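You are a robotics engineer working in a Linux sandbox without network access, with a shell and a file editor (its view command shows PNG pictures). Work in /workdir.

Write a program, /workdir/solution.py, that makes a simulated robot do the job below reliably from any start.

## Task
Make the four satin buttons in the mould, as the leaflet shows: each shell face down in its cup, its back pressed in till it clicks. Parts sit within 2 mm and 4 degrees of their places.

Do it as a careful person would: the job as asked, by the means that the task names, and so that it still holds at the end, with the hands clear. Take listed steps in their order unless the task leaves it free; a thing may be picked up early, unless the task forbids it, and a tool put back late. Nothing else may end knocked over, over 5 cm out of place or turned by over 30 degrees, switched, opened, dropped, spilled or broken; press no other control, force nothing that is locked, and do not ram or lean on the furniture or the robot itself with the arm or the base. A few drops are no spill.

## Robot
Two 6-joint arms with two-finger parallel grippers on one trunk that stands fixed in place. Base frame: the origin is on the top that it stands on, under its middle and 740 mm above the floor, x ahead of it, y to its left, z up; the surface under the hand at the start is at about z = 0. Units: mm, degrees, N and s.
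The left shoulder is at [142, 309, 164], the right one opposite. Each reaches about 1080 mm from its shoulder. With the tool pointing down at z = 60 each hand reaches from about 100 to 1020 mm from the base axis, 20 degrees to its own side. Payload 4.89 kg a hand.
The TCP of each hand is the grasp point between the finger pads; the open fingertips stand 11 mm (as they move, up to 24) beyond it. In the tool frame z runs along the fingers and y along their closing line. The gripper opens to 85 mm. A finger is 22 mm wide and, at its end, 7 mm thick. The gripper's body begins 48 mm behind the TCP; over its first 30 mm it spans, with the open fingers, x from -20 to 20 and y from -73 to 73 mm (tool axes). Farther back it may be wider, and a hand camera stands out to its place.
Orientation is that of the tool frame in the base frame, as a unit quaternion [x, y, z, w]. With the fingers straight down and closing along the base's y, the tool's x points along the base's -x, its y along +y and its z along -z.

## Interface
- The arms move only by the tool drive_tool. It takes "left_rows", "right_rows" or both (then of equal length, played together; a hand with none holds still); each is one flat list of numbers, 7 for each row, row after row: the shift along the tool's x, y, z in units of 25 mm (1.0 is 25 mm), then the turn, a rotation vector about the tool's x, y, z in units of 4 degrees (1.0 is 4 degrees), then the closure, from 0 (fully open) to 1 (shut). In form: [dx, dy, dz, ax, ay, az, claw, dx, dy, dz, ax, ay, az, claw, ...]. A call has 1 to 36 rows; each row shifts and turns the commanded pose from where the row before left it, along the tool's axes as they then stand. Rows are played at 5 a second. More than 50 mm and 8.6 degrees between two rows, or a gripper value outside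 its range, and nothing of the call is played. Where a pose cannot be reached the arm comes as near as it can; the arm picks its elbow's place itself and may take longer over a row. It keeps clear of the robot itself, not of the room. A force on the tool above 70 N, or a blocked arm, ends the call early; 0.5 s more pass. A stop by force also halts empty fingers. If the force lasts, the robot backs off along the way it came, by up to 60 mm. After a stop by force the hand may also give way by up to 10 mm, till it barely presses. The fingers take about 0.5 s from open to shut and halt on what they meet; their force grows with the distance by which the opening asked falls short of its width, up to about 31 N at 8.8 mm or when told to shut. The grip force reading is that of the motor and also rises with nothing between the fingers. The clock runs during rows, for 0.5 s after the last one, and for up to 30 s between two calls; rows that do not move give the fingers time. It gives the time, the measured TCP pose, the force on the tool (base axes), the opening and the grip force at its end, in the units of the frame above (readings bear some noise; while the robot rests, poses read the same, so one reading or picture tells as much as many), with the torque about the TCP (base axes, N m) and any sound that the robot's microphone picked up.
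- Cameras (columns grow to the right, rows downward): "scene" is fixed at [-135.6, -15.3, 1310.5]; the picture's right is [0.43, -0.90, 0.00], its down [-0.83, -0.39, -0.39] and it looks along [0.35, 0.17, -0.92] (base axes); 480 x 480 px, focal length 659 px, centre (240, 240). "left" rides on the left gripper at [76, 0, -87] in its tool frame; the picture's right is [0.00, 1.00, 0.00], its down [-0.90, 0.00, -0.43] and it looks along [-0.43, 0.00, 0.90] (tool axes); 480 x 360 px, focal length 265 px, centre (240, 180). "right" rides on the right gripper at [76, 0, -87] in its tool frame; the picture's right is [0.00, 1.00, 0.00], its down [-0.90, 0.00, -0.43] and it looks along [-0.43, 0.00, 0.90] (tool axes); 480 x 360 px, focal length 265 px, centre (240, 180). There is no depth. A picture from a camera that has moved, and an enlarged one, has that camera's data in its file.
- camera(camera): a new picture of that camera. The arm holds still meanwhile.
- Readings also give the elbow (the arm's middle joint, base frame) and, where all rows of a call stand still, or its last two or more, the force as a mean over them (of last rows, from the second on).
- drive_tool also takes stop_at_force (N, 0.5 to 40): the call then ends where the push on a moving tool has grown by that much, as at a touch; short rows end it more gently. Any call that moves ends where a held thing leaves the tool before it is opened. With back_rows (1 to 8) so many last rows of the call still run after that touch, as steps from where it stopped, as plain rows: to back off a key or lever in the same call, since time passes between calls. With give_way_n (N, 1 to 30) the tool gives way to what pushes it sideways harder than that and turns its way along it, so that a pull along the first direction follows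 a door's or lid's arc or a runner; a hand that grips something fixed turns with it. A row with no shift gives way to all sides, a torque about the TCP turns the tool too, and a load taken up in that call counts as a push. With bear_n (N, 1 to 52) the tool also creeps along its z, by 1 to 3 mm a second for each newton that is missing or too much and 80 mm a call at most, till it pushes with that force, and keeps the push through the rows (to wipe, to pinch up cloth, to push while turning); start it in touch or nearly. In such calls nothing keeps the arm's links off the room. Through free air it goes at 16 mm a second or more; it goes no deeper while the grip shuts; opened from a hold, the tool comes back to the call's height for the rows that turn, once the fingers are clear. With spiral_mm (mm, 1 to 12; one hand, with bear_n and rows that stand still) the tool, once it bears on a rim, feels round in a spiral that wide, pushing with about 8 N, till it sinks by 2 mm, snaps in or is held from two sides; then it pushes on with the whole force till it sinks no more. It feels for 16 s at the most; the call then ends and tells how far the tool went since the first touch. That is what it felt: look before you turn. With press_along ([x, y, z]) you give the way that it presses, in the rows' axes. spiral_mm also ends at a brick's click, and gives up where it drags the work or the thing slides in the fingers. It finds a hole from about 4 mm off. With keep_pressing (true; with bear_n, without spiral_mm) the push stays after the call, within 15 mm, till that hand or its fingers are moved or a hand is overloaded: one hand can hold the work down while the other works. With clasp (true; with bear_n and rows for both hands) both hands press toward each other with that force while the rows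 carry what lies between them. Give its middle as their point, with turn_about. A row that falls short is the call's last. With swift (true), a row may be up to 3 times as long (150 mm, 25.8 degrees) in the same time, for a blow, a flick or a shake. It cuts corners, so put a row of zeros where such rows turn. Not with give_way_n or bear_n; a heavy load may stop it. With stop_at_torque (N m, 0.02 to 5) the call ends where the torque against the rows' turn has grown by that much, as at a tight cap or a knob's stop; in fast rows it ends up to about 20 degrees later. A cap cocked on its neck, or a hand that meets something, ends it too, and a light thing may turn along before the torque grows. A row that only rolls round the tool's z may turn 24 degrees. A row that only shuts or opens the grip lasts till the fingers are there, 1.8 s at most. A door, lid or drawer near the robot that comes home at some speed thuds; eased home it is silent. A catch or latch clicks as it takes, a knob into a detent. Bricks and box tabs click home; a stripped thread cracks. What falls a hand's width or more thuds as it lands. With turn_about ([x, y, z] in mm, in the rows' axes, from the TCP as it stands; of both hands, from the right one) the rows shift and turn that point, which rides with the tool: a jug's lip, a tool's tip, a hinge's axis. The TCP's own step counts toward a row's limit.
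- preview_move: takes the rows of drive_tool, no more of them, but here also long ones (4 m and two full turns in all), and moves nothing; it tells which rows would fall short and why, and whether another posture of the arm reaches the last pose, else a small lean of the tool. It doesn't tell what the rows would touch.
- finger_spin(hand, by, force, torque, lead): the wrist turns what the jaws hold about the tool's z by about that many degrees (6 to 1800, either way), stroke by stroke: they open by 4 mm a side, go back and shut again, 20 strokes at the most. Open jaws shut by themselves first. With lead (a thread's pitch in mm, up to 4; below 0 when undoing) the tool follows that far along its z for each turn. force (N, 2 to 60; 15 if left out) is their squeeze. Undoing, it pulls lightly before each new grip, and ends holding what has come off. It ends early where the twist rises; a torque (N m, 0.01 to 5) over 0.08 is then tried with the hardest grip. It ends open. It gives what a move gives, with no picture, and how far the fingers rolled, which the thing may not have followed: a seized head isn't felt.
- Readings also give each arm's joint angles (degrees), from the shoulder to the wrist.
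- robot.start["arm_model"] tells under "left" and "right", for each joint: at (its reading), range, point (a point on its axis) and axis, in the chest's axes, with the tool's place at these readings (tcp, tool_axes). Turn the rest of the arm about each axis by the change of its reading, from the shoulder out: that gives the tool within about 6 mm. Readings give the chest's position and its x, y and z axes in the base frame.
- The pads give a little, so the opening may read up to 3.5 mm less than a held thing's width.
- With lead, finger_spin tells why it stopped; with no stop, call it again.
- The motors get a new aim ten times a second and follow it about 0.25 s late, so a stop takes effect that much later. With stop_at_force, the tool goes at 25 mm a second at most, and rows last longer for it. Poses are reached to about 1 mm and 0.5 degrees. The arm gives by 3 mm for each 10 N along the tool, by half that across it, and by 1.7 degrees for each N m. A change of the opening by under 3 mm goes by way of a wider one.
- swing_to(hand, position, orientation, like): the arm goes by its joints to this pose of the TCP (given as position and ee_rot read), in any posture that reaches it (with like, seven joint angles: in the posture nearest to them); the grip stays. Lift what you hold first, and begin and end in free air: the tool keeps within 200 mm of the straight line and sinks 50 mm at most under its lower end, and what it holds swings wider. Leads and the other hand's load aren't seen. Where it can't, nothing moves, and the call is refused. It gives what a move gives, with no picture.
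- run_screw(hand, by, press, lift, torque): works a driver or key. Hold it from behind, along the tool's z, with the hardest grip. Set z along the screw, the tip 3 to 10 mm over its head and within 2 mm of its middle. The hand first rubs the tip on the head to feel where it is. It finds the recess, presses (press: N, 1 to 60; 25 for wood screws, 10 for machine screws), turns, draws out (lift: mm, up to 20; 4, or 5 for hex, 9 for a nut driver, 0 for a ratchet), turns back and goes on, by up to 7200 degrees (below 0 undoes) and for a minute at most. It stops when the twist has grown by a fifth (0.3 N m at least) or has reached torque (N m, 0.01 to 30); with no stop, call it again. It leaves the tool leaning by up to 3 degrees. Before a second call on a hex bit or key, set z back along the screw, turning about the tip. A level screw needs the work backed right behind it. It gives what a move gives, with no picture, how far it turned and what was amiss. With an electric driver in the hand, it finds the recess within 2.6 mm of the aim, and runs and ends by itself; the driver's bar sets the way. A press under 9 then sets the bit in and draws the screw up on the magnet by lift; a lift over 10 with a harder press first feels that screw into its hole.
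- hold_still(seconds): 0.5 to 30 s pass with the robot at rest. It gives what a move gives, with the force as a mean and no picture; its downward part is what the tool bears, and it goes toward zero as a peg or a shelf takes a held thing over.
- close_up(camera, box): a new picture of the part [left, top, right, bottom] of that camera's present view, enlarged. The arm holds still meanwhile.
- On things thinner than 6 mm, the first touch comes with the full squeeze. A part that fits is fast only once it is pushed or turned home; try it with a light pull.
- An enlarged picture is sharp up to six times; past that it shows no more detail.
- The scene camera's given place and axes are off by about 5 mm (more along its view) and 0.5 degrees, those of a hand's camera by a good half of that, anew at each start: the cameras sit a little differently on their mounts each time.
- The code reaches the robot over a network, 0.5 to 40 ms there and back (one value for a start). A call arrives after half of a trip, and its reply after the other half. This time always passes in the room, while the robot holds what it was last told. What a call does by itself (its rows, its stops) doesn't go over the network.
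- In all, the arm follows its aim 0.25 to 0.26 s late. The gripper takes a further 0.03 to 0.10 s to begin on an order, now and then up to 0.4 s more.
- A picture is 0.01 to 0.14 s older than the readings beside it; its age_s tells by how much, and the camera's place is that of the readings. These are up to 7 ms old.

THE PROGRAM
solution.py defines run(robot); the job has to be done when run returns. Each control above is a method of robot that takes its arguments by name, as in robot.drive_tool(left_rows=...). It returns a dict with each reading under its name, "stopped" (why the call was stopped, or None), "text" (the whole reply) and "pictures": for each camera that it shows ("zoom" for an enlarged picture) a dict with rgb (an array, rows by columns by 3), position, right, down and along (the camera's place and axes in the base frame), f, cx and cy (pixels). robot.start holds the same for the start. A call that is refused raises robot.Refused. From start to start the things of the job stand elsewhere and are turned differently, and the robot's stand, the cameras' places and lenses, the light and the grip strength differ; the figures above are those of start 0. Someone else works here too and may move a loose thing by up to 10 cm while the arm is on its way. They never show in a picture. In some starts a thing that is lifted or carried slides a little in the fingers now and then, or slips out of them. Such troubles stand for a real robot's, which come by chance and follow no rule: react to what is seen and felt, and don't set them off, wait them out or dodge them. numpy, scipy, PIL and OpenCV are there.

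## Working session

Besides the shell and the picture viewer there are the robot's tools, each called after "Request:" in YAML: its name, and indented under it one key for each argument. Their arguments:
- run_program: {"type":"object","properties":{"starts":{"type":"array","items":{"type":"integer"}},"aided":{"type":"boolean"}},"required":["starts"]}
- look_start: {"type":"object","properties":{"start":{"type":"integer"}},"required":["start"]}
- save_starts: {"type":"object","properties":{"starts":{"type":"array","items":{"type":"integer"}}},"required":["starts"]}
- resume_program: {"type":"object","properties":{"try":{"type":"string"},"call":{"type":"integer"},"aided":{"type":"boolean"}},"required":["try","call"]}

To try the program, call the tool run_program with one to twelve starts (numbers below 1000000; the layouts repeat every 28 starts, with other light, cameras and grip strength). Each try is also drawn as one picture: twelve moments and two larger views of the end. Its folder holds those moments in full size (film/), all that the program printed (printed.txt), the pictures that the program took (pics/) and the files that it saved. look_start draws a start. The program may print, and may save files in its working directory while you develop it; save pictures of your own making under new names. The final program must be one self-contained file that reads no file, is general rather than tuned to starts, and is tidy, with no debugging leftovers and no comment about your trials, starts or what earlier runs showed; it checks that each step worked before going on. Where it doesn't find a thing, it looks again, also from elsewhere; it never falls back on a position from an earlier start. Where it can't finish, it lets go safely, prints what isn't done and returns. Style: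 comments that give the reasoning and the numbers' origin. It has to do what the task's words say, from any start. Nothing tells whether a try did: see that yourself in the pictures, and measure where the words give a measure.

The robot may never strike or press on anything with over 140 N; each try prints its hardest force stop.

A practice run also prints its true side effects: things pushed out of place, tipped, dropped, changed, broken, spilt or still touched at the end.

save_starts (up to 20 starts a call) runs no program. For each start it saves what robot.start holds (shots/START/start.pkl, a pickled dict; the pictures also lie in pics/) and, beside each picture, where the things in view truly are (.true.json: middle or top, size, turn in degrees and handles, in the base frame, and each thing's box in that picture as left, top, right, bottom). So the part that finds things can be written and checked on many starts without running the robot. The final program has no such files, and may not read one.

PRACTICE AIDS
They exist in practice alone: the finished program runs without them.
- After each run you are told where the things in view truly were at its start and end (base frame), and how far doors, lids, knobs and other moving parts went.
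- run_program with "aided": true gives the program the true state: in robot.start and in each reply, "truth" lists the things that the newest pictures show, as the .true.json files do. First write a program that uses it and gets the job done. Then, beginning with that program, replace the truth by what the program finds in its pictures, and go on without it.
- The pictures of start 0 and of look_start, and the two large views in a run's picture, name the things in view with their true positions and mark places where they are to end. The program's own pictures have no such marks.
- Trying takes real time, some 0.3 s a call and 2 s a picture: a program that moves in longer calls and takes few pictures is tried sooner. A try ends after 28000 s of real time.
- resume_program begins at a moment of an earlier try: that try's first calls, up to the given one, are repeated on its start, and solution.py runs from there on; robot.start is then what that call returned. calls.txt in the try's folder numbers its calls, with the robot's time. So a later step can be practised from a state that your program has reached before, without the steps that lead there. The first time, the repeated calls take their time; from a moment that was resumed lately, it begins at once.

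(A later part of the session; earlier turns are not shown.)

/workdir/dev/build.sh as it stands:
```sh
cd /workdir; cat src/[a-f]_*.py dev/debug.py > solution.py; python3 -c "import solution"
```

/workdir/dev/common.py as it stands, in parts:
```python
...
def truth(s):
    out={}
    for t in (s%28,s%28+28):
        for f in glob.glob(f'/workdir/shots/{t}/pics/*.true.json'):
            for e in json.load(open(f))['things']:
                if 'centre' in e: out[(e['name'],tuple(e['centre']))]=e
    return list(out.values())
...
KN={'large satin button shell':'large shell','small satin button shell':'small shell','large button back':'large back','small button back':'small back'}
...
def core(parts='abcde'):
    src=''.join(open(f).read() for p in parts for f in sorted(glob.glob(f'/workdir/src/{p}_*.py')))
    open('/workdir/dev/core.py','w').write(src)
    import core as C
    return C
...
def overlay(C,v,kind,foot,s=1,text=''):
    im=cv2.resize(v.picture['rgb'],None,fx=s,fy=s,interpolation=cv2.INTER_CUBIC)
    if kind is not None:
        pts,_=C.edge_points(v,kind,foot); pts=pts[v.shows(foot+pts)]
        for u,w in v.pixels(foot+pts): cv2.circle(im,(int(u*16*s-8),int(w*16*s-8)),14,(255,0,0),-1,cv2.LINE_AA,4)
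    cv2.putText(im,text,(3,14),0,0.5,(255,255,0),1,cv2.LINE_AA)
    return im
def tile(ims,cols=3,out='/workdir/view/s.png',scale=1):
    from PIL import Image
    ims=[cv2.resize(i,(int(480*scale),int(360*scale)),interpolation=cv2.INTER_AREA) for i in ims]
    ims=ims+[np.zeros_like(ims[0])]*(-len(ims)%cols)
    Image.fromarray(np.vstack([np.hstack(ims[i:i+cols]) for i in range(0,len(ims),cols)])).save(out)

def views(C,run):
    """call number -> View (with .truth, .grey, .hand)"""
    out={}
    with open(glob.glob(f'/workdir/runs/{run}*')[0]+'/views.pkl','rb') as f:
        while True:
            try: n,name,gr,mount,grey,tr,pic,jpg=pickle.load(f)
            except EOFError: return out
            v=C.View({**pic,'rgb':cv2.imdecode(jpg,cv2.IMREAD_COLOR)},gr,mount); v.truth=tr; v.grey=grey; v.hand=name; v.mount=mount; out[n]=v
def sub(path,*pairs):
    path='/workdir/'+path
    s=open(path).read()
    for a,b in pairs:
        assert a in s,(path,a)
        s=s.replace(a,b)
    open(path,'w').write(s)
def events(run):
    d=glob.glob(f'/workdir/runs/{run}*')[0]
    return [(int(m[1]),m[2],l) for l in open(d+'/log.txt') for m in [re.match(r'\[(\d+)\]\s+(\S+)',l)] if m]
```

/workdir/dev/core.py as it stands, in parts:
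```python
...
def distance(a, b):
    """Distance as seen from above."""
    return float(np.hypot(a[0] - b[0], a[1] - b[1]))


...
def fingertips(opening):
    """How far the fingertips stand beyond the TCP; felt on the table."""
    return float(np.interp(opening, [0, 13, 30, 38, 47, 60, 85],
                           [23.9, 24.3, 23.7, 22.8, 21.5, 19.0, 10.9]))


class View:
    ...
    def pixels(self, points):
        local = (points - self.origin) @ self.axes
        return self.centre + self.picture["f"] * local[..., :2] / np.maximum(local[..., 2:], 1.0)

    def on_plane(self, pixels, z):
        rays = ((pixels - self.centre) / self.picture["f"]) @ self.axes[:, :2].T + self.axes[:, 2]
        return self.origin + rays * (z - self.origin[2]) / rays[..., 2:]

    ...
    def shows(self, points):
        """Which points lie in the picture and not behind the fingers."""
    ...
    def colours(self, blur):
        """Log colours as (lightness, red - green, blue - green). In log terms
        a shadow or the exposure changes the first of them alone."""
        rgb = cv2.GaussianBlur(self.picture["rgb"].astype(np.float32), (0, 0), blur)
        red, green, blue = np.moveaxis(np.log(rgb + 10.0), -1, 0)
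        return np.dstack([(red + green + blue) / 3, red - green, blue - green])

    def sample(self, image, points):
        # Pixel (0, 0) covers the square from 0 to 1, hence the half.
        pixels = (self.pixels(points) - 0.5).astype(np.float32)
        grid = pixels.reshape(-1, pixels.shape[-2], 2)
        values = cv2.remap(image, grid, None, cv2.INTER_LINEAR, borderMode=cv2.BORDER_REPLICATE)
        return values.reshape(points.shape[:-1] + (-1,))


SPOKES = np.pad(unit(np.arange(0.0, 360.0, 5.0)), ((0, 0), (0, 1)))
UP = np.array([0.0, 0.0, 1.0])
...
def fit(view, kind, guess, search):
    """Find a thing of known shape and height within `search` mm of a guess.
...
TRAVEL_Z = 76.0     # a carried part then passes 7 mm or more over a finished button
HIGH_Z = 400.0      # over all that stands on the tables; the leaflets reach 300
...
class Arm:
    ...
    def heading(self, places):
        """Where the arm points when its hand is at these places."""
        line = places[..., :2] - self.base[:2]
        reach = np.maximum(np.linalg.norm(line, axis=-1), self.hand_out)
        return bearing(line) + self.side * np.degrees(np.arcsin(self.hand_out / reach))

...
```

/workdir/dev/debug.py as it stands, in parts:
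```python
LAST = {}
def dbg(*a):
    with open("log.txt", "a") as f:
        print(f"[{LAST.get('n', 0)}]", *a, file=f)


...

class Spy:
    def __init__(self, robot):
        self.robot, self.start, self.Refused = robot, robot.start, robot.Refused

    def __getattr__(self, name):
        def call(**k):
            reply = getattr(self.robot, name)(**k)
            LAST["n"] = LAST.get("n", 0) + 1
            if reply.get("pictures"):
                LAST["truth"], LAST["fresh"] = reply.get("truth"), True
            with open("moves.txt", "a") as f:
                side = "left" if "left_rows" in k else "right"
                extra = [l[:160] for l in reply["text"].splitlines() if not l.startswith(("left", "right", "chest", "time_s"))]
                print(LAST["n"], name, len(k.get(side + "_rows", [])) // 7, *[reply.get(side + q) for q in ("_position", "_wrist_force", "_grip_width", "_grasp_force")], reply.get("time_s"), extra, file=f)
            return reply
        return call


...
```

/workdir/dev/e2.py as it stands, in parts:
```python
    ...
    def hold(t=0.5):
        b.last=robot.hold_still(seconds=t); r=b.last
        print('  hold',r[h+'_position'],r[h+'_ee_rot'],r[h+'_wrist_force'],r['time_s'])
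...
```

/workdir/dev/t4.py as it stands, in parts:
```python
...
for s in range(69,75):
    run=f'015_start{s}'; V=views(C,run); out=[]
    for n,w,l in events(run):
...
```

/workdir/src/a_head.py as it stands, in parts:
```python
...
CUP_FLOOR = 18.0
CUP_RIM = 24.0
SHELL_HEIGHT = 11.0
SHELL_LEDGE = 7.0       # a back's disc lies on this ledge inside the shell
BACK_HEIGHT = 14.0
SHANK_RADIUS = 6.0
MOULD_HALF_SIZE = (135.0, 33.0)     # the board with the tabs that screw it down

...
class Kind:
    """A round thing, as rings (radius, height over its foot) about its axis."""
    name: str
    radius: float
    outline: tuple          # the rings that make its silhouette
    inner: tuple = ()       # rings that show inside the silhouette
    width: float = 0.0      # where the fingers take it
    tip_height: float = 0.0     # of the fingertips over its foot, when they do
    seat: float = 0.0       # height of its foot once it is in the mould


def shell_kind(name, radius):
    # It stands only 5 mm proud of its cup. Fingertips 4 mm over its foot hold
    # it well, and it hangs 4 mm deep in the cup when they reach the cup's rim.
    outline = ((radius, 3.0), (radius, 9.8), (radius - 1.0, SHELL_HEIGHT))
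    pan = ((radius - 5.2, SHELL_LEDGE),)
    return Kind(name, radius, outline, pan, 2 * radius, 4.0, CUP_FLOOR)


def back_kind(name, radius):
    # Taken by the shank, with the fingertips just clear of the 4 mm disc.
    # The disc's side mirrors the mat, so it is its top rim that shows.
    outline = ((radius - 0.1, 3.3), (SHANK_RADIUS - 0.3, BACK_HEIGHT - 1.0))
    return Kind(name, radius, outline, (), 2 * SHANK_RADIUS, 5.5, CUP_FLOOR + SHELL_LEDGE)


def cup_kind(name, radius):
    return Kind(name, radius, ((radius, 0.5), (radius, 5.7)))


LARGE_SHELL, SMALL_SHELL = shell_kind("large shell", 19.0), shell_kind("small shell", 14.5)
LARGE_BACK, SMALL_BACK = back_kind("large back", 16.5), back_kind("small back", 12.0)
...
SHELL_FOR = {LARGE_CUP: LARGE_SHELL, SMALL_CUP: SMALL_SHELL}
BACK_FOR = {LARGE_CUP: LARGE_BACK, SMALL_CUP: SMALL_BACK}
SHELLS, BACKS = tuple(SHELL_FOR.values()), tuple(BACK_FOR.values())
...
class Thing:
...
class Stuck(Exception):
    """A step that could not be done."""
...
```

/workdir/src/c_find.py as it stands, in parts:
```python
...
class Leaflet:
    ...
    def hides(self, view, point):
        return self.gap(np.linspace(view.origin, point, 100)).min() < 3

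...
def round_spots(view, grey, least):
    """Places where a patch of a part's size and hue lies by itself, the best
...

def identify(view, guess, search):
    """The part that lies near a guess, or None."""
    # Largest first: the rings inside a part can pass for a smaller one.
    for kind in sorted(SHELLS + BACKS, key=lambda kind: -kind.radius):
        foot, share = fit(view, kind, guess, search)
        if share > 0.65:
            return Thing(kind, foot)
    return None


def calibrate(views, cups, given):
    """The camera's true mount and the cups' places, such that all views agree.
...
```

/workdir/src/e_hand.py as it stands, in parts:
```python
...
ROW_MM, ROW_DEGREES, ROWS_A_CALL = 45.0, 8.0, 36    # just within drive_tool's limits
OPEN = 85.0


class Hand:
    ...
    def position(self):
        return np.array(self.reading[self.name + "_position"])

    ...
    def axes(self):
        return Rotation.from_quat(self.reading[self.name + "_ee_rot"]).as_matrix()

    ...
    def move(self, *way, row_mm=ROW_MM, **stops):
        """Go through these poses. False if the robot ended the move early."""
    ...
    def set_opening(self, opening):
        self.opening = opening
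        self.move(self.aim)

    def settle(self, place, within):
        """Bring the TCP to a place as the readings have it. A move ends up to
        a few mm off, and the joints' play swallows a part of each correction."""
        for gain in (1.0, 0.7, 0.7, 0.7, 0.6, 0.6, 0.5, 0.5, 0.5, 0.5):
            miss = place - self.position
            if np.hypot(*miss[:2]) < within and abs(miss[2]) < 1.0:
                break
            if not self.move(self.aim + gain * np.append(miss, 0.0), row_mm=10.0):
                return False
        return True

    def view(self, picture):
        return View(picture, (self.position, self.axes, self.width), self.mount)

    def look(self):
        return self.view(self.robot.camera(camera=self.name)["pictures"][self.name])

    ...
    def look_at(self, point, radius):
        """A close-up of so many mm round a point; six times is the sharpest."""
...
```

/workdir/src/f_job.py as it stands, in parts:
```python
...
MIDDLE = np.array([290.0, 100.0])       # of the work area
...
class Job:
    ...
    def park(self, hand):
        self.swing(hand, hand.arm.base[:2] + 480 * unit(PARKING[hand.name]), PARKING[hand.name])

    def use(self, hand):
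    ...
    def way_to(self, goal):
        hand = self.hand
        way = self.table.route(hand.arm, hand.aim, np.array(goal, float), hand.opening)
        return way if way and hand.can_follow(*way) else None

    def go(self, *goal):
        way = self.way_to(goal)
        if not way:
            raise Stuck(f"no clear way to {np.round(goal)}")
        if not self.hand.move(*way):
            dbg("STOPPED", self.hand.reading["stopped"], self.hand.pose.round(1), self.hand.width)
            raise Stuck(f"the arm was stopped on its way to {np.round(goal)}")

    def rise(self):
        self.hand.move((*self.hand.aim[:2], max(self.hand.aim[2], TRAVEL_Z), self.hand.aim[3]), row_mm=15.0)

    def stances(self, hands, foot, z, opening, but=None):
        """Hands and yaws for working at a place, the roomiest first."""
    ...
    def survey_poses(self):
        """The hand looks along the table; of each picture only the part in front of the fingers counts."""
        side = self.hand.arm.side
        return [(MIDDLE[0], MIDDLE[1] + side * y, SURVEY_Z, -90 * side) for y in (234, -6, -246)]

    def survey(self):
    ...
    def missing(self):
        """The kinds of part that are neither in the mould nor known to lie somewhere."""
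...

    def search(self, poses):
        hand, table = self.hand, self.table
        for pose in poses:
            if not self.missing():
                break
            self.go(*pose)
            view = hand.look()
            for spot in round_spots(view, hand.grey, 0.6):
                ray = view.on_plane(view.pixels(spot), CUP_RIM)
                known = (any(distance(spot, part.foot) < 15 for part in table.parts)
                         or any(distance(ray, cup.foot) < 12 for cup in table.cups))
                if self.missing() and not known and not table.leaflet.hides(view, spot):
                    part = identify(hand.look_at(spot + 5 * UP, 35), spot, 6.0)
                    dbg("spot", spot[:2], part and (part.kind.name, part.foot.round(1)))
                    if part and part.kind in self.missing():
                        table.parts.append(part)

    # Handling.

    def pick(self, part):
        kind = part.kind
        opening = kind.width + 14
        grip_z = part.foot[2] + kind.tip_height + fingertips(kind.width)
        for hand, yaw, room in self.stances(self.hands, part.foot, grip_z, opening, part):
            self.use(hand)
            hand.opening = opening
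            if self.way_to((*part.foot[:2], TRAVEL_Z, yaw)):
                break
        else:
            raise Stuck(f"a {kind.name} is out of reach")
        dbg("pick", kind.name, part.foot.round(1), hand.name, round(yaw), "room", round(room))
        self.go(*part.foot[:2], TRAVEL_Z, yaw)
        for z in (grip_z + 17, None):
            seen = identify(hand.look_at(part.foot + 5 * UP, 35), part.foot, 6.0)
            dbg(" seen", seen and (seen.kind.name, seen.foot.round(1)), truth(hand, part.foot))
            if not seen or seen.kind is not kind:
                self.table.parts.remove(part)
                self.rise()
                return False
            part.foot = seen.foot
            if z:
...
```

```bash
cd /workdir; cat runs/015_start71/log.txt | cut -c1-260; ls runs/015_start71 runs/015_start71/film; sed -n 1,200p runs/015_start71/moves.txt | grep -v "^[0-9]* \(camera\|close_up\|preview\)" | cut -c1-330 | sed -n 10,50p
```

```text
[13] leaflet Leaflet(front=array([418., 172.]), heading=np.float64(1.0))
[25] calibrated 16 0.11 [ 3.5000e-01 -3.2290e+01 -1.1049e+02  6.0000e-02  1.8000e-01  0.0000e+00] [[309.5, 260.3], [309.8, 196.0], [310.0, 137.8], [310.2, 83.6]]
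[29] spot [136. 164.] ('large back', array([135.5, 165.5,   0. ]))
[30] spot [366.  -4.] ('large back', array([365.3,  -3. ,   0. ]))
[31] spot [174.  58.] ('large shell', array([174.1,  57.2,   0. ]))
[32] spot [214. 190.] ('large shell', array([215.1, 187.5,   0. ]))
[33] spot [284. -40.] ('small back', array([283.9, -38.2,   0. ]))
[34] spot [242.  44.] ('small back', array([241.2,  44.2,   0. ]))
[35] spot [192. 252.] ('large back', array([193.7, 250.7,   0. ]))
[36] spot [366. 360.] ('small shell', array([365.6, 355.8,   0. ]))
[37] spot [308.  44.] None
[41] spot [192. 252.] ('small shell', array([193.7, 250.1,   0. ]))
[42] pick large shell [174.1  57.2   0. ] right 106 room 15
[45]  seen ('large shell', array([175.3,  57.6,   0. ])) [('large shell', [175.0, 58.0, 6.0], 0)]
[47]  seen ('large shell', array([175.3,  57.7,   0. ])) [('large shell', [175.0, 58.0, 6.0], 0)]
[50]  hold [ 0.17  0.08 27.1 ] 0.9 w 37.7 foot [175.6  58.1  -0. ] [('large shell', [176.0, 58.0, 6.0], 1)]
[51]  lifted 37.7 None
[56]  hold [ 0.15  0.06 27.1 ] 0.96 w 37.7 foot [311.1 260.5  29.4] [('large shell', [311.0, 261.0, 35.0], 1)]
[60]  down [-1.9  1.   3.3]  0.7 stopped in row 7 (right hand): the force on the tool changed
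[63]  placed [-2.57  1.47  0.  ] 0.56 [('large shell', [307.0, 261.0, 25.0], 7)]
[64] pick large shell [215.1 187.5   0. ] right 108 room 18
[67]  seen ('large shell', array([216.9, 187.8,   0. ])) [('large shell', [217.0, 188.0, 6.0], 0)]
[69]  seen ('large shell', array([216.7, 187.8,   0. ])) [('large shell', [217.0, 188.0, 6.0], 0)]
[73]  hold [-0.77  0.09 26.  ] 0.87 w 38.0 foot [216.1 188.    0. ] [('large shell', [216.0, 188.0, 6.0], 1)]
[74]  lifted 38.0 None
[79]  hold [-0.81  0.08 26.  ] 0.96 w 38.0 foot [310.2 194.7  30.6] [('large shell', [310.0, 195.0, 37.0], 0)]
[82]  down [-0.5  0.5  2.9]  0.1 stopped in row 7 (right hand): the force on the tool changed
[85]  placed [-0.25  0.32  0.  ] 0.68 [('large shell', [310.0, 197.0, 24.0], 3)]
[86] pick small shell [365.6 355.8   0. ] right 134 room 13
[89]  seen ('small shell', array([368.3, 356. ,   0. ])) [('small shell', [368.0, 356.0, 6.0], 0)]
[91]  seen ('small shell', array([368.4, 355.7,   0. ])) [('small shell', [368.0, 356.0, 6.0], 0)]
[96]  hold [-0.3   0.16 27.8 ] 0.8 w 29.2 foot [367.4 355.2   0. ] [('small shell', [367.0, 355.0, 6.0], 3)]
[97]  lifted 29.2 None
[102]  hold [-0.14  0.17 27.8 ] 0.85 w 29.2 foot [310.6 138.7  30.2] [('small shell', [310.0, 139.0, 36.0], 3)]
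[104]  down [ 0.3 -0.1  1.8]  -0.2 stopped in row 7 (right hand): the force on the tool changed
[107]  placed [0.96 1.04 0.  ] 0.65 [('small shell', [311.0, 139.0, 24.0], 6)]
[108] pick small shell [193.7 250.1   0. ] right 127 room 26
[111]  seen ('small shell', array([195.2, 250.2,   0. ])) [('small shell', [195.0, 251.0, 6.0], 0)]
[113]  seen ('small shell', array([195.5, 250.2,   0. ])) [('small shell', [195.0, 251.0, 6.0], 0)]
[117]  hold [-1.16  0.18 27.5 ] 0.88 w 28.8 foot [194.3 250.2   0. ] [('small shell', [194.0, 251.0, 6.0], 1)]
[118]  lifted 28.8 None
[123]  hold [-1.15  0.08 27.5 ] 0.85 w 28.8 foot [309.7  84.6  30.8] [('small shell', [310.0, 85.0, 37.0], 1)]
[128]  down [-1.4  0.5  2.1]  0.1 stopped in row 7 (right hand): the force on the tool changed
[131]  placed [-1.2   0.25  0.  ] 0.72 [('small shell', [309.0, 84.0, 24.0], 5)]
[132] pick large back [135.5 165.5   0. ] right 130 room 33
[135]  seen ('large back', array([137.4, 165.7,   0. ])) [('largen back', [137.0, 166.0, 7.0], 0)]
[137]  seen ('large back', array([137.2, 165.8,   0. ])) [('largen back', [137.0, 166.0, 7.0], 0)]
[140]  hold [ 1.    0.14 29.9 ] 0.75 w 12.0 foot [138.3 164.5  -0. ] [('largen back', [137.0, 166.0, 7.0], 0)]
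[141]  lifted 12.0 None
[146]  hold [ 4.3  -0.77 29.9 ] 0.58 w 12.0 foot [312.6 257.8  38.3] [('large shell', [307.0, 261.0, 25.0], 7), ('largen back', [308.0, 261.0, 45.0], 0)]
[149]  down [-0.   0.2  4. ]  0.4 stopped in row 6 (right hand): the force on the tool changed
[150]  pressed [ 2.7 -0.5  1.9]  2.0 stopped in row 16 (right hand): the force on the tool change
[153]  placed [ 1.2  -0.94  0.  ] 0.89 [('large shell', [310.0, 260.0, 24.0], 0), ('largen back', [310.0, 259.0, 33.0], 0)]
[154] pick large back [365.3  -3.    0. ] right 129 room 23
[157]  seen ('large back', array([366.7,  -3.2,   0. ])) [('largen back', [367.0, -3.0, 7.0], 0)]
[159]  seen ('large back', array([366.7,  -3.3,   0. ])) [('largen back', [367.0, -3.0, 7.0], 0)]
[163]  hold [ 0.81  0.17 29.7 ] 0.73 w 11.7 foot [367.7  -4.2  -0. ] [('largen back', [367.0, -3.0, 7.0], 0)]
[164]  lifted 11.7 None
[169]  hold [ 0.77  0.26 29.7 ] 0.84 w 11.7 foot [309.6 196.3  36.7] [('large shell', [310.0, 197.0, 24.0], 3), ('largen back', [309.0, 198.0, 44.0], 0)]
[170]  down [ 1.  -0.8  1.6] heard: snap 0.4 stopped in row 8 (right hand): the force on the tool changed
[173]  placed [-0.06  0.65  0.  ] 1.0 [('large shell', [310.0, 197.0, 24.0], 3), ('largen back', [310.0, 196.0, 33.0], 3)]
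[174] pick small back [283.9 -38.2   0. ] right 132 room 48
[177]  seen ('small back', array([285. , -38.1,   0. ])) [('smalln back', [285.0, -38.0, 7.0], 0)]
[179]  seen ('small back', array([284.9, -38.3,   0. ])) [('smalln back', [285.0, -38.0, 7.0], 0)]
[183]  hold [ 1.28  0.19 30.  ] 0.68 w 12.1 foot [285.4 -39.5  -0. ] [('smalln back', [284.0, -38.0, 7.0], 0)]
[184]  lifted 12.1 None
[189]  hold [ 1.18  0.19 30.  ] 0.96 w 12.1 foot [308.6 136.1  36.3] [('small shell', [311.0, 139.0, 24.0], 6), ('smalln back', [308.0, 137.0, 43.0], 0)]
[191]  down [ 0.7 -0.3  0.6] heard: snap 1.4 stopped in row 8 (right hand): the force on the tool changed
[194]  placed [0.02 0.17 0.  ] 0.98 [('small shell', [310.0, 138.0, 24.0], 0), ('smalln back', [310.0, 138.0, 32.0], 0)]
[195] pick small back [241.2  44.2   0. ] right 143 room 13
[198]  seen ('small back', array([242.5,  44.5,   0. ])) [('smalln back', [243.0, 45.0, 7.0], 0)]
[200]  seen ('small back', array([242.6,  44.4,   0. ])) [('smalln back', [243.0, 45.0, 7.0], 0)]
[205]  hold [ 1.6  -0.04 29.51] 1.0 w 12.0 foot [243.6  43.7  -0. ] [('smalln back', [242.0, 45.0, 7.0], 0)]
[206]  lifted 12.0 None
[211]  hold [ 1.68  0.19 29.51] 1.0 w 12.0 foot [309.8  84.3  38.8] [('small shell', [309.0, 84.0, 24.0], 5), ('smalln back', [309.0, 85.0, 46.0], 0)]
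[222]  down [ 0.8 -0.4  0.1] heard: snap 0.4 stopped in row 8 (right hand): the force on the tool changed
[225]  placed [-0.13  0.28  0.  ] 0.93 [('small shell', [310.0, 84.0, 24.0], 0), ('smalln back', [310.0, 84.0, 32.0], 0)]
runs/015_start71:
calls.txt
film
film.png
log.txt
moves.txt
pics
printed.txt
solution.py
views.pkl

runs/015_start71/film:
00_0s.png
01_23s.png
02_36s.png
03_53s.png
04_69s.png
05_87s.png
06_98s.png
07_115s.png
08_139s.png
09_164s.png
10_183s.png
11_210s.png
21 drive_tool 25 [284.3, 172.1, 199.2] [-0.2, 0.3, -0.3] 85.2 0.0 30.4 []
24 drive_tool 5 [284.1, 169.8, 74.8] [-0.1, 0.3, 0.1] 85.2 0.0 31.9 []
27 drive_tool 14 [290.8, -133.9, 337.6] [0.3, -0.1, -0.3] 85.2 0.2 35.5 []
39 drive_tool 8 [288.7, 105.9, 339.1] [-0.1, 0.8, 0.3] 85.2 0.1 38.1 []
44 drive_tool 9 [173.9, 57.0, 75.9] [0.8, -0.5, -0.6] 51.4 0.0 40.6 []
46 drive_tool 6 [175.6, 58.3, 43.7] [-0.4, 0.2, -0.2] 51.4 0.0 42.4 []
48 drive_tool 6 [175.6, 58.2, 27.1] [-0.1, -0.4, -0.5] 51.4 0.0 44.1 []
49 drive_tool 3 [175.6, 58.2, 27.1] [-0.4, 0.2, 0.2] 37.7 28.0 45.4 []
51 drive_tool 6 [176.2, 57.7, 75.4] [-0.9, 0.2, -0.7] 37.7 27.5 47.1 []
54 drive_tool 8 [312.4, 259.9, 76.6] [0.3, 0.7, 0.1] 37.7 27.8 49.3 []
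55 drive_tool 5 [311.0, 260.6, 56.5] [-0.5, -0.3, -0.1] 37.7 27.3 50.8 []
57 drive_tool 3 [308.9, 260.0, 56.6] [-0.1, -0.2, 0.2] 37.7 27.6 52.0 []
58 drive_tool 3 [308.8, 260.0, 55.3] [0.2, -0.7, -0.2] 37.7 28.3 53.1 []
59 drive_tool 3 [309.6, 260.7, 56.5] [0.1, 1.0, 0.3] 37.7 27.1 54.2 []
60 drive_tool 10 [307.6, 261.4, 48.4] [0.2, 0.0, 0.7] 37.7 27.0 56.0 ["stopped in row 7 (right hand): the force on the tool changed by as much as was asked; the commanded pose now lies on the row's line, as far along as the tool go"]
61 drive_tool 3 [308.5, 262.0, 48.3] [-0.1, 0.1, -0.2] 45.3 0.0 57.4 []
62 drive_tool 4 [307.8, 261.8, 75.8] [0.1, 0.3, 0.5] 45.3 0.0 58.7 []
66 drive_tool 5 [213.9, 187.0, 75.5] [0.8, -0.2, 0.3] 52.1 0.0 60.3 []
68 drive_tool 6 [216.8, 187.5, 44.1] [0.1, 0.3, 0.3] 52.1 0.1 62.0 []
70 drive_tool 6 [217.8, 188.4, 27.7] [0.2, -0.2, -0.3] 52.1 0.1 63.8 []
71 drive_tool 3 [216.5, 187.3, 26.1] [-0.3, -1.2, 0.1] 52.1 0.1 64.9 []
72 drive_tool 3 [216.5, 187.3, 26.0] [0.5, 0.2, 0.7] 38.0 28.0 66.2 []
74 drive_tool 6 [216.8, 186.7, 77.2] [0.6, -0.2, -1.2] 38.0 27.9 67.9 []
77 drive_tool 5 [310.4, 193.7, 76.8] [-0.2, -0.9, -0.2] 38.0 28.2 69.5 []
78 drive_tool 5 [310.5, 193.9, 56.6] [-0.1, 0.1, 1.2] 38.0 27.7 71.0 []
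80 drive_tool 3 [309.9, 196.0, 54.7] [-0.8, -1.0, -0.3] 38.0 27.5 72.2 []
81 drive_tool 3 [310.4, 195.2, 54.3] [0.1, -0.6, -0.2] 38.0 27.7 73.3 []
82 drive_tool 10 [309.6, 195.7, 46.9] [-0.5, 0.4, 0.1] 38.0 28.1 75.1 ["stopped in row 7 (right hand): the force on the tool changed by as much as was asked; the commanded pose now lies on the row's line, as far along as the tool go"]
83 drive_tool 3 [309.5, 195.7, 46.8] [-0.3, -0.1, -0.4] 46.0 0.1 76.5 []
84 drive_tool 4 [310.5, 196.2, 76.6] [0.0, -0.5, -0.1] 46.0 0.1 77.8 []
88 drive_tool 7 [367.8, 356.4, 76.4] [0.0, 0.2, 0.5] 43.0 0.2 79.8 []
90 drive_tool 6 [369.0, 356.2, 45.8] [-0.3, 0.1, 1.0] 43.0 0.1 81.5 []
92 drive_tool 3 [369.0, 356.5, 44.6] [0.1, 0.1, 0.1] 43.0 0.1 82.7 []
93 drive_tool 3 [368.2, 355.6, 44.6] [-0.4, 0.6, -0.6] 43.0 0.0 83.8 []
94 drive_tool 6 [367.7, 355.2, 27.7] [1.1, 0.0, 0.0] 43.0 0.1 85.5 []
95 drive_tool 3 [367.7, 355.2, 27.8] [0.0, -0.2, -0.4] 29.2 27.7 86.8 []
97 drive_tool 6 [367.9, 355.3, 75.7] [0.7, -0.3, -0.3] 29.2 27.1 88.6 []
100 drive_tool 7 [310.6, 138.3, 76.4] [-0.1, 0.2, 0.0] 29.2 27.5 90.5 []
101 drive_tool 5 [310.8, 138.7, 58.0] [-0.1, 0.5, 0.4] 29.2 27.5 92.0 []
103 drive_tool 3 [309.9, 137.5, 56.8] [0.8, -0.1, -0.3] 29.2 27.2 93.2 []
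104 drive_tool 10 [310.6, 137.7, 47.6] [0.3, -0.4, -0.2] 29.2 28.0 95.1 ["stopped in row 7 (right hand): the force on the tool changed by as much as was asked; the commanded pose now lies on the row's line, as far along as the tool go"]
```

View /workdir/start0/pics/000_scene.png

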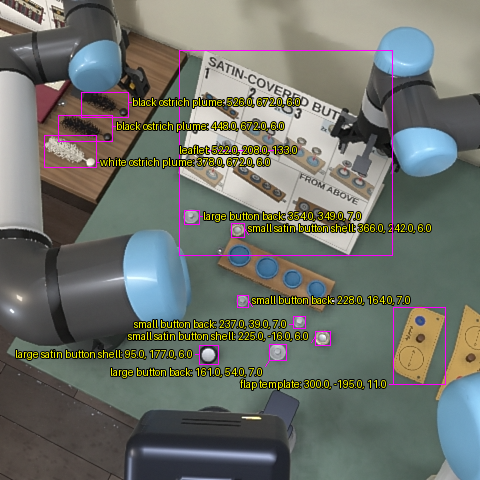

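```bash
cd /workdir; cat > dev/t5.py <<'E'
from common import *
C=core()
V=views(C,'015_start71')
ns=[35,41,45,47,50,56,63,89,102,107,137,140,146,153,173,225]
tile([overlay(C,V[n],None,None,1,str(n)) for n in ns],cols=4,scale=0.8)
print(sorted(V)[-3:])
E
cd dev; python3 t5.py; cat e8.py
```

```text
[211, 225, 228]
def run(robot):
    import pickle
    job=Job(robot); R,L=job.hands
    for h in job.hands: h.move((*h.aim[:2],HIGH_Z,h.aim[3]))
    job.park(L); job.use(R)
    R.move((290,100,250,40))
    out=[]; rng=np.random.default_rng(0)
    for rep in range(5):
        for gain,step,rm in ((0,2,2),(0.5,2,2),(0.8,2,2),(0.5,1,1),(0.7,3,0.75)):
            P=np.array([rng.uniform(250,310),rng.uniform(-10,250)]); yaw=rng.uniform(0,90)
            R.move((*P,130,yaw)); R.move((*P,112,yaw),row_mm=6)
            tr=[]
            for k in range(9):
                miss=P-R.position[:2]; tr.append((*R.aim[:3],*R.position))
                R.move(R.aim+(*(miss*(gain if k or gain else 1)),-step,0),row_mm=rm+1,stop_at_force=4.0)
            out.append(((gain,step,rm),P,np.array(tr)))
    pickle.dump(out,open('o.pkl','wb'))
```

View /workdir/view/s.png

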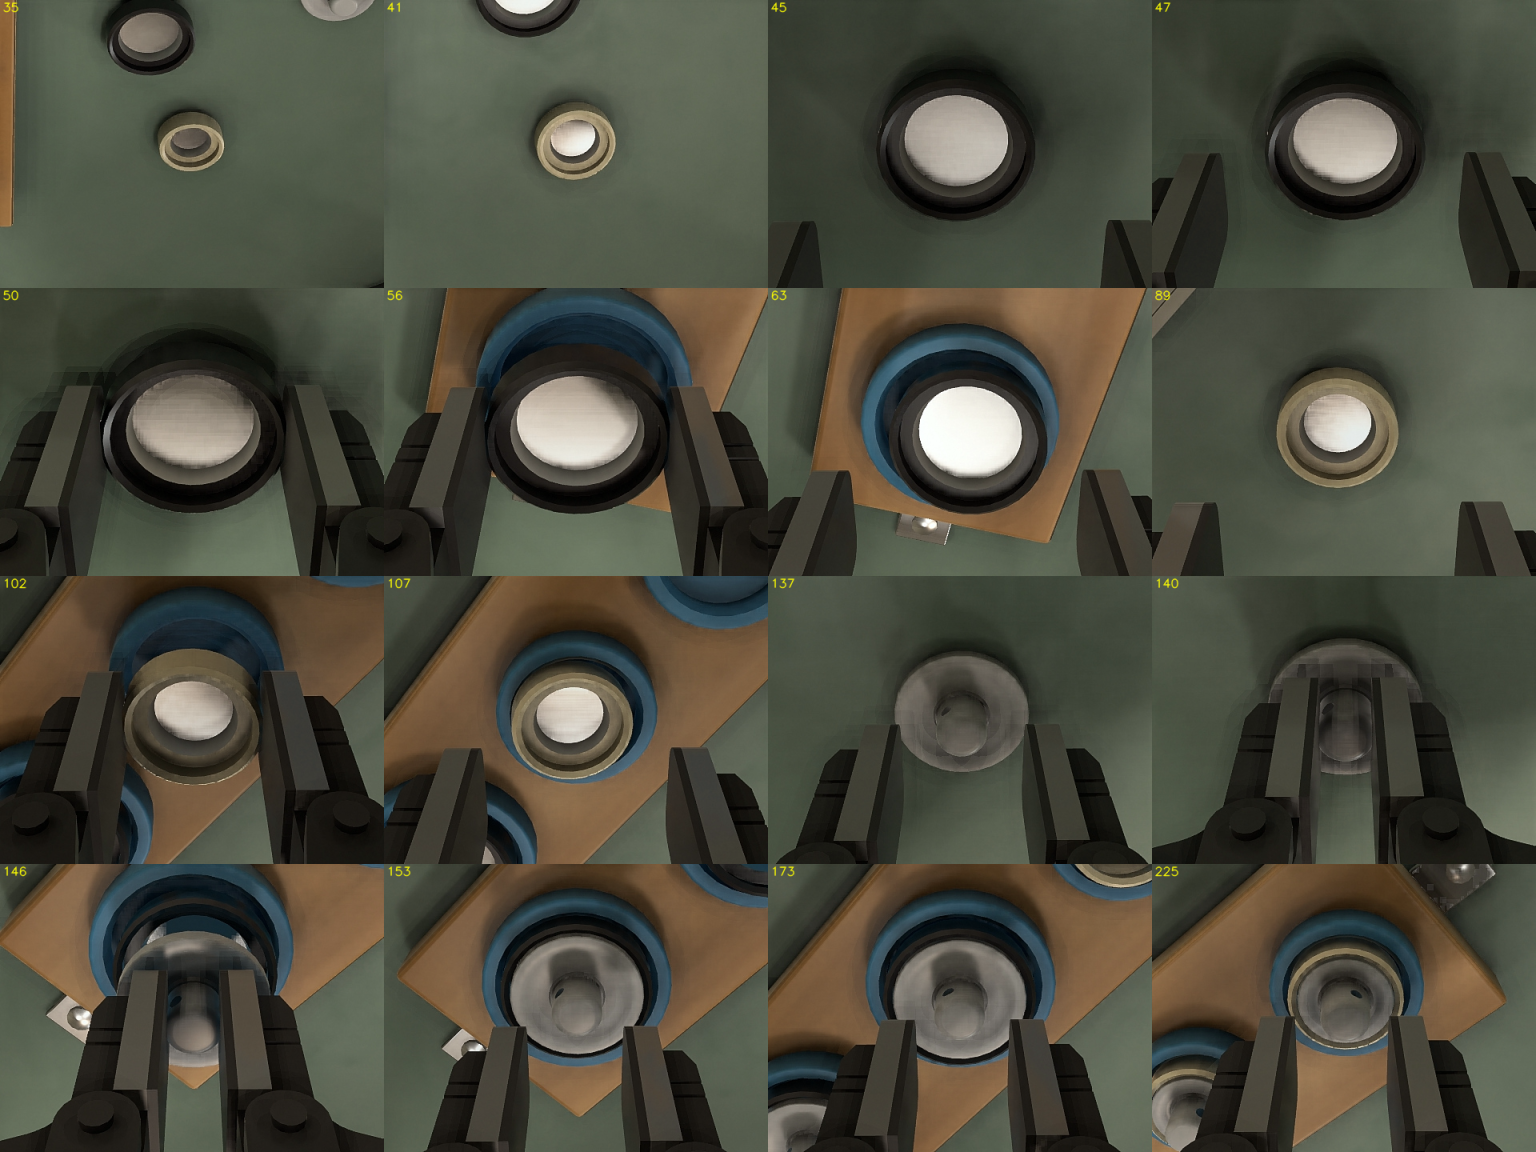

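```bash
cd /workdir; cat > dev/t6.py <<'E'
from common import *
C=core()
K={k.name:k for k in C.SHELLS+C.BACKS}
rows=[]
for s in range(69,75):
    V=views(C,f'015_start{s}')
    for n,ev,l in events(f'015_start{s}'):
        if ev in('spot','seen') and n in V:
            v=V[n]
            m=re.search(r"array\(\[\s*([-\d.]+),\s*([-\d.]+)",l.replace(' ,',','))
            if not m: continue
            p=np.array([float(m[1]),float(m[2]),0])
            t=min((t for t in v.truth if t['name'] in KN),key=lambda t:C.distance(t['centre'],p),default=None)
            if t is None or C.distance(t['centre'],p)>8: print('none',s,n); continue
            kind=K[KN[t['name']]]
            foot,share=C.fit(v,kind,p,6.)
            col=v.colours(1.0)
            top=11 if kind in C.SHELLS else 4
            ring=foot+C.SPOKES*(kind.radius-1.3)+top*C.UP; out=foot+C.SPOKES*(kind.radius+10)
            a=np.median(v.sample(col,ring)[v.shows(ring)],axis=0); b=np.median(v.sample(col,out)[v.shows(out)],axis=0)
            others=[round(C.fit(v,k,p,6.)[1],2) for k in K.values()]
            rows.append((kind.name,ev,a[0]-b[0],*(a[1:]-v.grey),share,others))
for k in K:
    for ev in ('spot','seen'):
        r=np.array([x[2:6] for x in rows if x[0]==k and x[1]==ev]); o=np.array([x[6] for x in rows if x[0]==k and x[1]==ev])
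        print(k,ev,len(r),'min',r.min(0).round(2),'max',r.max(0).round(2),'maxshare',o.max(0))
E
cd dev; python3 t6.py
```

```text
large shell spot 12 min [-0.95 -0.03 -0.    0.72] max [-0.22 -0.    0.06  0.98] maxshare [0.98 0.47 0.99 0.82]
large shell seen 24 min [-0.83 -0.04 -0.01  0.65] max [-0.46  0.    0.04  0.92] maxshare [0.92 0.47 0.76 0.9 ]
small shell spot 14 min [ 0.38  0.   -0.11  0.78] max [ 0.59  0.03 -0.08  0.99] maxshare [0.43 0.99 0.74 0.6 ]
small shell seen 24 min [ 0.31  0.02 -0.14  0.83] max [ 0.6   0.04 -0.11  1.  ] maxshare [0.51 1.   0.53 0.67]
large back spot 12 min [ 0.4  -0.03  0.05  0.81] max [ 0.5  -0.02  0.08  1.  ] maxshare [0.28 0.4  1.   0.51]
large back seen 24 min [ 0.34 -0.03  0.03  0.83] max [ 0.49 -0.01  0.07  1.  ] maxshare [0.46 0.48 1.   0.44]
small back spot 12 min [ 0.36 -0.04  0.06  0.83] max [ 0.43 -0.03  0.08  1.  ] maxshare [0.31 0.38 0.29 1.  ]
small back seen 24 min [ 0.22 -0.04 -0.    0.81] max [ 0.49 -0.02  0.07  1.  ] maxshare [0.36 0.42 0.39 1.  ]
```

```bash
cd /workdir; cp -r src src_v1; cat > dev/ed.py <<'E'
from common import *
sub('src/a_head.py',
("""BACK_HEIGHT = 14.0
""","""BACK_HEIGHT = 14.0
BUTTON_TOP = CUP_FLOOR + SHELL_HEIGHT   # a shell's rim, and flush with it the disc of its back
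"""),
("""    radius: float
    outline: tuple ""","""    radius: float
    colour: str
    outline: tuple """),
("""    seat: float = 0.0       # height of its foot once it is in the mould
""","""    seat: float = 0.0       # height of its foot once it is in the mould
    press_opening: float = 0.0  # at which both fingertips bear on its top
"""),
("def shell_kind(name, radius):","def shell_kind(name, radius, colour):"),
("return Kind(name, radius, outline, pan, 2 * radius, 4.0, CUP_FLOOR)","return Kind(name, radius, colour, outline, pan, 2 * radius, 4.0, CUP_FLOOR, 2 * radius - 12)"),
("return Kind(name, radius, outline, (), 2 * SHANK_RADIUS, 5.5, CUP_FLOOR + SHELL_LEDGE)","""return Kind(name, radius, "metal", outline, (), 2 * SHANK_RADIUS, 5.5, CUP_FLOOR + SHELL_LEDGE, 18.0)"""),
("return Kind(name, radius, ((radius, 0.5), (radius, 5.7)))","""return Kind(name, radius, "blue", ((radius, 0.5), (radius, 5.7)))"""),
("""LARGE_SHELL, SMALL_SHELL = shell_kind("large shell", 19.0), shell_kind("small shell", 14.5)""",
 """LARGE_SHELL, SMALL_SHELL = shell_kind("large shell", 19.0, "black"), shell_kind("small shell", 14.5, "ivory")"""),
)
sub('src/c_find.py',
('''def identify(view, guess, search):
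    """The part that lies near a guess, or None."""
    # Largest first: the rings inside a part can pass for a smaller one.
    for kind in sorted(SHELLS + BACKS, key=lambda kind: -kind.radius):
        foot, share = fit(view, kind, guess, search)
        if share > 0.65:
            return Thing(kind, foot)
    return None
''','''def rim_colour(view, grey, kind, foot):
    """The colour just inside a part's top edge."""
    colours = view.colours(1.0)
    rim = foot + (kind.radius - 1.3) * SPOKES + (SHELL_HEIGHT if kind in SHELLS else 4.0) * UP
    around = foot + (kind.radius + 10) * SPOKES
    if not (view.shows(rim).any() and view.shows(around).any()):
        return None
    inside, outside = (np.median(view.sample(colours, ring)[view.shows(ring)], axis=0) for ring in (rim, around))
    red, blue = inside[1:] - grey
    # Black satin is 0.2 or more darker than the mat, the others 0.2 or more lighter.
    # Ivory has 0.08 or more less blue than grey has, metal no less.
    if abs(red) > 0.12:
        return None
    return "black" if inside[0] < outside[0] - 0.1 else "ivory" if blue < -0.04 else "metal"


def measure(view, grey, kind, guess, search):
    """The foot of a part of this kind near a guess, or None if there is none.
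    A part in plain view bears out 0.65 or more of its edge points."""
    foot, share = fit(view, kind, guess, search)
    return foot if share > 0.5 and rim_colour(view, grey, kind, foot) == kind.colour else None


def identify(view, grey, guess, search):
    """The part that lies near a guess, or None."""
    # Largest first: the rings inside a part can pass for a smaller one.
    for kind in sorted(SHELLS + BACKS, key=lambda kind: -kind.radius):
        foot = measure(view, grey, kind, guess, search)
        if foot is not None:
            return Thing(kind, foot)
    return None
'''))
s=open('/workdir/src/e_hand.py').read()
a=s.index('    def settle(');b=s.index('    def view(')
s=s[:a]+'''    def lower(self, place, step):
        """Bring the TCP down to a place; True if it touches something first.
        The joints' play lets one long move stray by 2 mm, so it goes in short
        steps, each of which takes back half of the miss that the readings show."""
        for _ in range(40):
            miss = place - self.position
            if miss[2] > -0.6:
                break
            shift = (*miss[:2] / 2, max(miss[2], -step), 0.0)
            if not self.move(self.aim + shift, row_mm=step + 1, stop_at_force=TOUCH) or self.push > TOUCH:
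                return True
        return False

    def press(self, force):
        """Go on down till the push has grown to this force; False if it doesn't."""
        # The arm itself gives by 0.3 mm for each newton. Slow rows keep the overshoot to some 4 N.
        return not self.move(self.aim - (0, 0, 8 + 0.3 * force, 0), row_mm=1.0, stop_at_force=force)

'''+s[b:]
s=s.replace("OPEN = 85.0\n","OPEN = 85.0\nTOUCH = 4.0     # well above the force reading's noise of about 0.5 N\n")
open('/workdir/src/e_hand.py','w').write(s)

s=open('/workdir/src/f_job.py').read()
a=s.index('    def search(')
s=s[:a]+'''    def search(self, poses):
        hand, table = self.hand, self.table
        for pose in poses:
            if not self.missing():
                break
            self.go(*pose)
            view = hand.look()
            for spot in round_spots(view, hand.grey, 0.6):
                ray = view.on_plane(view.pixels(spot), CUP_RIM)
                known = (any(distance(spot, part.foot) < 15 for part in table.parts)
                         or any(distance(ray, cup.foot) < 12 for cup in table.cups))
                if self.missing() and not known and not table.leaflet.hides(view, spot):
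                    part = identify(hand.look_at(spot + 5 * UP, 35), hand.grey, spot, 6.0)
                    dbg("spot", spot[:2], part and (part.kind.name, part.foot.round(1)))
                    if part and part.kind in self.missing():
                        table.parts.append(part)

    def find(self, kind):
        if not any(part.kind is kind for part in self.table.parts):
            self.hand.opening = OPEN
            self.search(self.survey_poses())
        parts = [part for part in self.table.parts if part.kind is kind]
        if not parts:
            raise Stuck(f"no {kind.name} was found")
        return parts[0]

    # Handling.

    def pick(self, part):
        kind = part.kind
        opening = kind.width + 14
        grip_z = part.foot[2] + kind.tip_height + fingertips(kind.width)
        for hand, yaw, room in self.stances(self.hands, part.foot, grip_z, opening, part):
            self.use(hand)
            hand.opening = opening
            if self.way_to((*part.foot[:2], TRAVEL_Z, yaw)):
                break
        else:
            raise Stuck(f"a {kind.name} is out of reach")
        dbg("pick", kind.name, part.foot.round(1), hand.name, round(yaw), "room", round(room))
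        self.go(*part.foot[:2], TRAVEL_Z, yaw)
        self.table.parts.remove(part)
        for z in (grip_z + 17, None):
            seen = identify(hand.look_at(part.foot + 5 * UP, 35), hand.grey, part.foot, 6.0)
            dbg(" seen", seen and (seen.kind.name, seen.foot.round(1)), truth(hand, part.foot))
            if not seen or seen.kind is not kind:
                raise Stuck(f"a {kind.name} is no longer where it was")
            part.foot = seen.foot
            if z:
                hand.move((*part.foot[:2], z, yaw), row_mm=10.0)
        if hand.lower(np.append(part.foot[:2], grip_z), 5.0):
            raise Stuck("the fingers met something")
        hand.set_opening(0.0)
        if abs(hand.width - kind.width) > 3:
            raise Stuck(f"the fingers missed a {kind.name}")
        # The fingers centre the part between them.
        self.held, self.hold = kind, (part.foot - hand.position) @ hand.axes * (1, 0, 1)
        self.measure_hold("grip")
        self.rise()
        self.measure_hold("lift")

    def measure_hold(self, when):
        hand = self.hand
        guess = hand.position + hand.axes @ self.hold
        foot, share = fit(hand.look_at(guess + 7 * UP, 30), self.held, guess, 4.0)
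        dbg(" hold", when, self.hold.round(1), "fit", ((foot - guess) @ hand.axes).round(1), round(share, 2), "w", hand.width, held_truth(hand, self.held, self.hold))

    def place(self, cup):
        hand, kind = self.hand, self.held
        seat = np.append(cup.top if kind in BACKS else cup.foot[:2], kind.seat)
        for _, yaw, room in self.stances([hand], seat, kind.seat + self.hold[2], kind.width + 8):
            if self.way_to((*seat[:2], TRAVEL_Z, yaw)):
                break
        else:
            raise Stuck("a cup is out of reach")
        self.go(*seat[:2], TRAVEL_Z, yaw)
        target = seat - hand.axes @ self.hold
        if not hand.move((*target[:2], target[2] + 13, yaw), row_mm=8.0):
            raise Stuck("stopped over the cup")
        self.measure_hold("cup")
        hand.heard = ""
        hand.lower(target - 3 * UP, 2.0)
        dbg(" down", (hand.position - target).round(1), hand.heard, hand.push, (hand.reading["stopped"] or "")[:60])
        if kind in BACKS:
            hand.press(25.0)
            dbg(" pressed", (hand.position - target).round(1), hand.heard, hand.push, (hand.reading["stopped"] or "")[:60])
        hand.set_opening(kind.width + 8)
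        self.held = None
        if kind in SHELLS or "snap" not in hand.heard:
            hand.move((*seat[:2], BUTTON_TOP + fingertips(kind.press_opening) + 5, yaw))
            hand.look_at(seat + 7 * UP, 35)
            dbg(" released", truth(hand, seat))
            hand.set_opening(kind.press_opening)
            hand.press(10.0 if kind in SHELLS else 30.0)
            dbg(" flat", round(hand.position[2] - fingertips(kind.press_opening), 1), hand.heard, hand.push)
        self.rise()
        view = hand.look_at(seat + 7 * UP, 35)
        foot, share = fit(view, kind, seat, 4.0)
        dbg(" placed", (foot - cup.foot)[:2].round(1), round(share, 2), rim_colour(view, hand.grey, kind, foot), truth(hand, foot))
        cup.holds.append(kind)
        cup.top = foot[:2]

    def work(self):
        right, left = self.hands
        for hand in self.hands:
            hand.move((*hand.aim[:2], HIGH_Z, hand.aim[3]))
        self.park(left)
        self.use(right)
        self.survey()
        self.calibrate()
        self.search(self.survey_poses())
        for kinds in (SHELL_FOR, BACK_FOR):
            for cup in self.table.cups:
                kind = kinds[cup.kind]
                for _ in range(4):
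                    try:
                        self.pick(self.find(kind))
                        self.place(cup)
                        break
                    except Stuck as trouble:
                        dbg("TROUBLE", trouble, self.hand.pose.round(1), self.hand.width, self.hand.reading["stopped"])
                        self.hand.look()
                        self.hand.set_opening(OPEN)
                        self.rise()
                        self.hand.look()
                        dbg("NEAR", truth(self.hand, self.hand.position, 200))
        self.go(*MIDDLE, 250.0, self.hand.arm.heading(MIDDLE))
        self.hand.look()
        dbg("END", truth(self.hand, MIDDLE, 2000))


def run(robot):
    job = Job(robot)
    try:
        job.work()
    except Stuck as trouble:
        print("Not done:", trouble)


'''
open('/workdir/src/f_job.py','w').write(s)
sub('dev/debug.py',('''class Spy:''','''def held_truth(hand, kind, hold):
    """True middle of the held part, from where it is thought to be, in tool axes."""
    middle = hand.position + hand.axes @ hold + (5.5 if kind in SHELLS else 7) * UP
    found = [t for t in LAST.get("truth") or [] if "centre" in t and t["name"].startswith(kind.name[:5])
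             and t["name"].endswith(kind.name[-4:])]
    t = min(found, key=lambda t: np.linalg.norm(t["centre"] - middle), default=None)
    return t and ("true", ((t["centre"] - middle) @ hand.axes).round(1).tolist(), t.get("tilt"))


class Spy:'''))
E
cd dev; python3 ed.py; cd ..; sh dev/build.sh; sed -n 1,3p runs/015_start71/printed.txt; python3 - <<'E'
import sys; sys.path.insert(0,'/workdir/dev')
from common import *
C=core(); V=views(C,'015_start71'); print(V[228].truth[:12])
E
```

```text
[{'name': 'large satin button shell', 'centre': [310.0, 197.0, 24.0], 'size': [38.0, 38.0, 11.0], 'yaw': -81.0, 'tilt': 3, 'foot_top_z': [17.0, 31.0]}, {'name': 'large satin button shell', 'centre': [310.0, 260.0, 24.0], 'size': [38.0, 38.0, 11.0], 'yaw': 67.0, 'tilt': 0, 'foot_top_z': [18.0, 29.0]}, {'name': 'small satin button shell', 'centre': [310.0, 138.0, 24.0], 'size': [29.0, 29.0, 11.0], 'yaw': -111.0, 'tilt': 0, 'foot_top_z': [18.0, 29.0]}, {'name': 'small satin button shell', 'centre': [310.0, 84.0, 24.0], 'size': [29.0, 29.0, 11.0], 'yaw': -19.0, 'tilt': 0, 'foot_top_z': [18.0, 29.0]}, {'name': 'large button back', 'centre': [310.0, 196.0, 33.0], 'size': [33.0, 33.0, 14.0], 'yaw': -111.0, 'tilt': 3, 'foot_top_z': [25.0, 40.0]}, {'name': 'large button back', 'centre': [310.0, 259.0, 33.0], 'size': [33.0, 33.0, 14.0], 'yaw': 90.0, 'tilt': 0, 'foot_top_z': [26.0, 40.0]}, {'name': 'small button back', 'centre': [310.0, 138.0, 32.0], 'size': [24.0, 24.0, 14.0], 'yaw': 14.0, 'tilt': 0, 'foot_top_z': [25.0, 39.0]}, {'name': 'small button back', 'centre': [310.0, 84.0, 32.0], 'size': [24.0, 24.0, 14.0], 'yaw': 23.0, 'tilt': 0, 'foot_top_z': [25.0, 39.0]}, {'name': 'leaflet', 'centre': [512.0, 173.0, 133.0], 'size': [420.0, 193.0, 265.0], 'yaw': -90.0, 'tilt': 0, 'foot_top_z':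 [0.0, 265.0]}, {'name': 'flap template', 'centre': [300.0, -145.0, 11.0], 'size': [150.0, 68.0, 21.0], 'yaw': -178.0, 'tilt': 0, 'foot_top_z': [0.0, 21.0]}, {'name': 'collar template', 'centre': [315.0, -250.0, 11.0], 'size': [209.0, 80.0, 21.0], 'yaw': 2.0, 'tilt': 0, 'foot_top_z': [0.0, 21.0]}]
```

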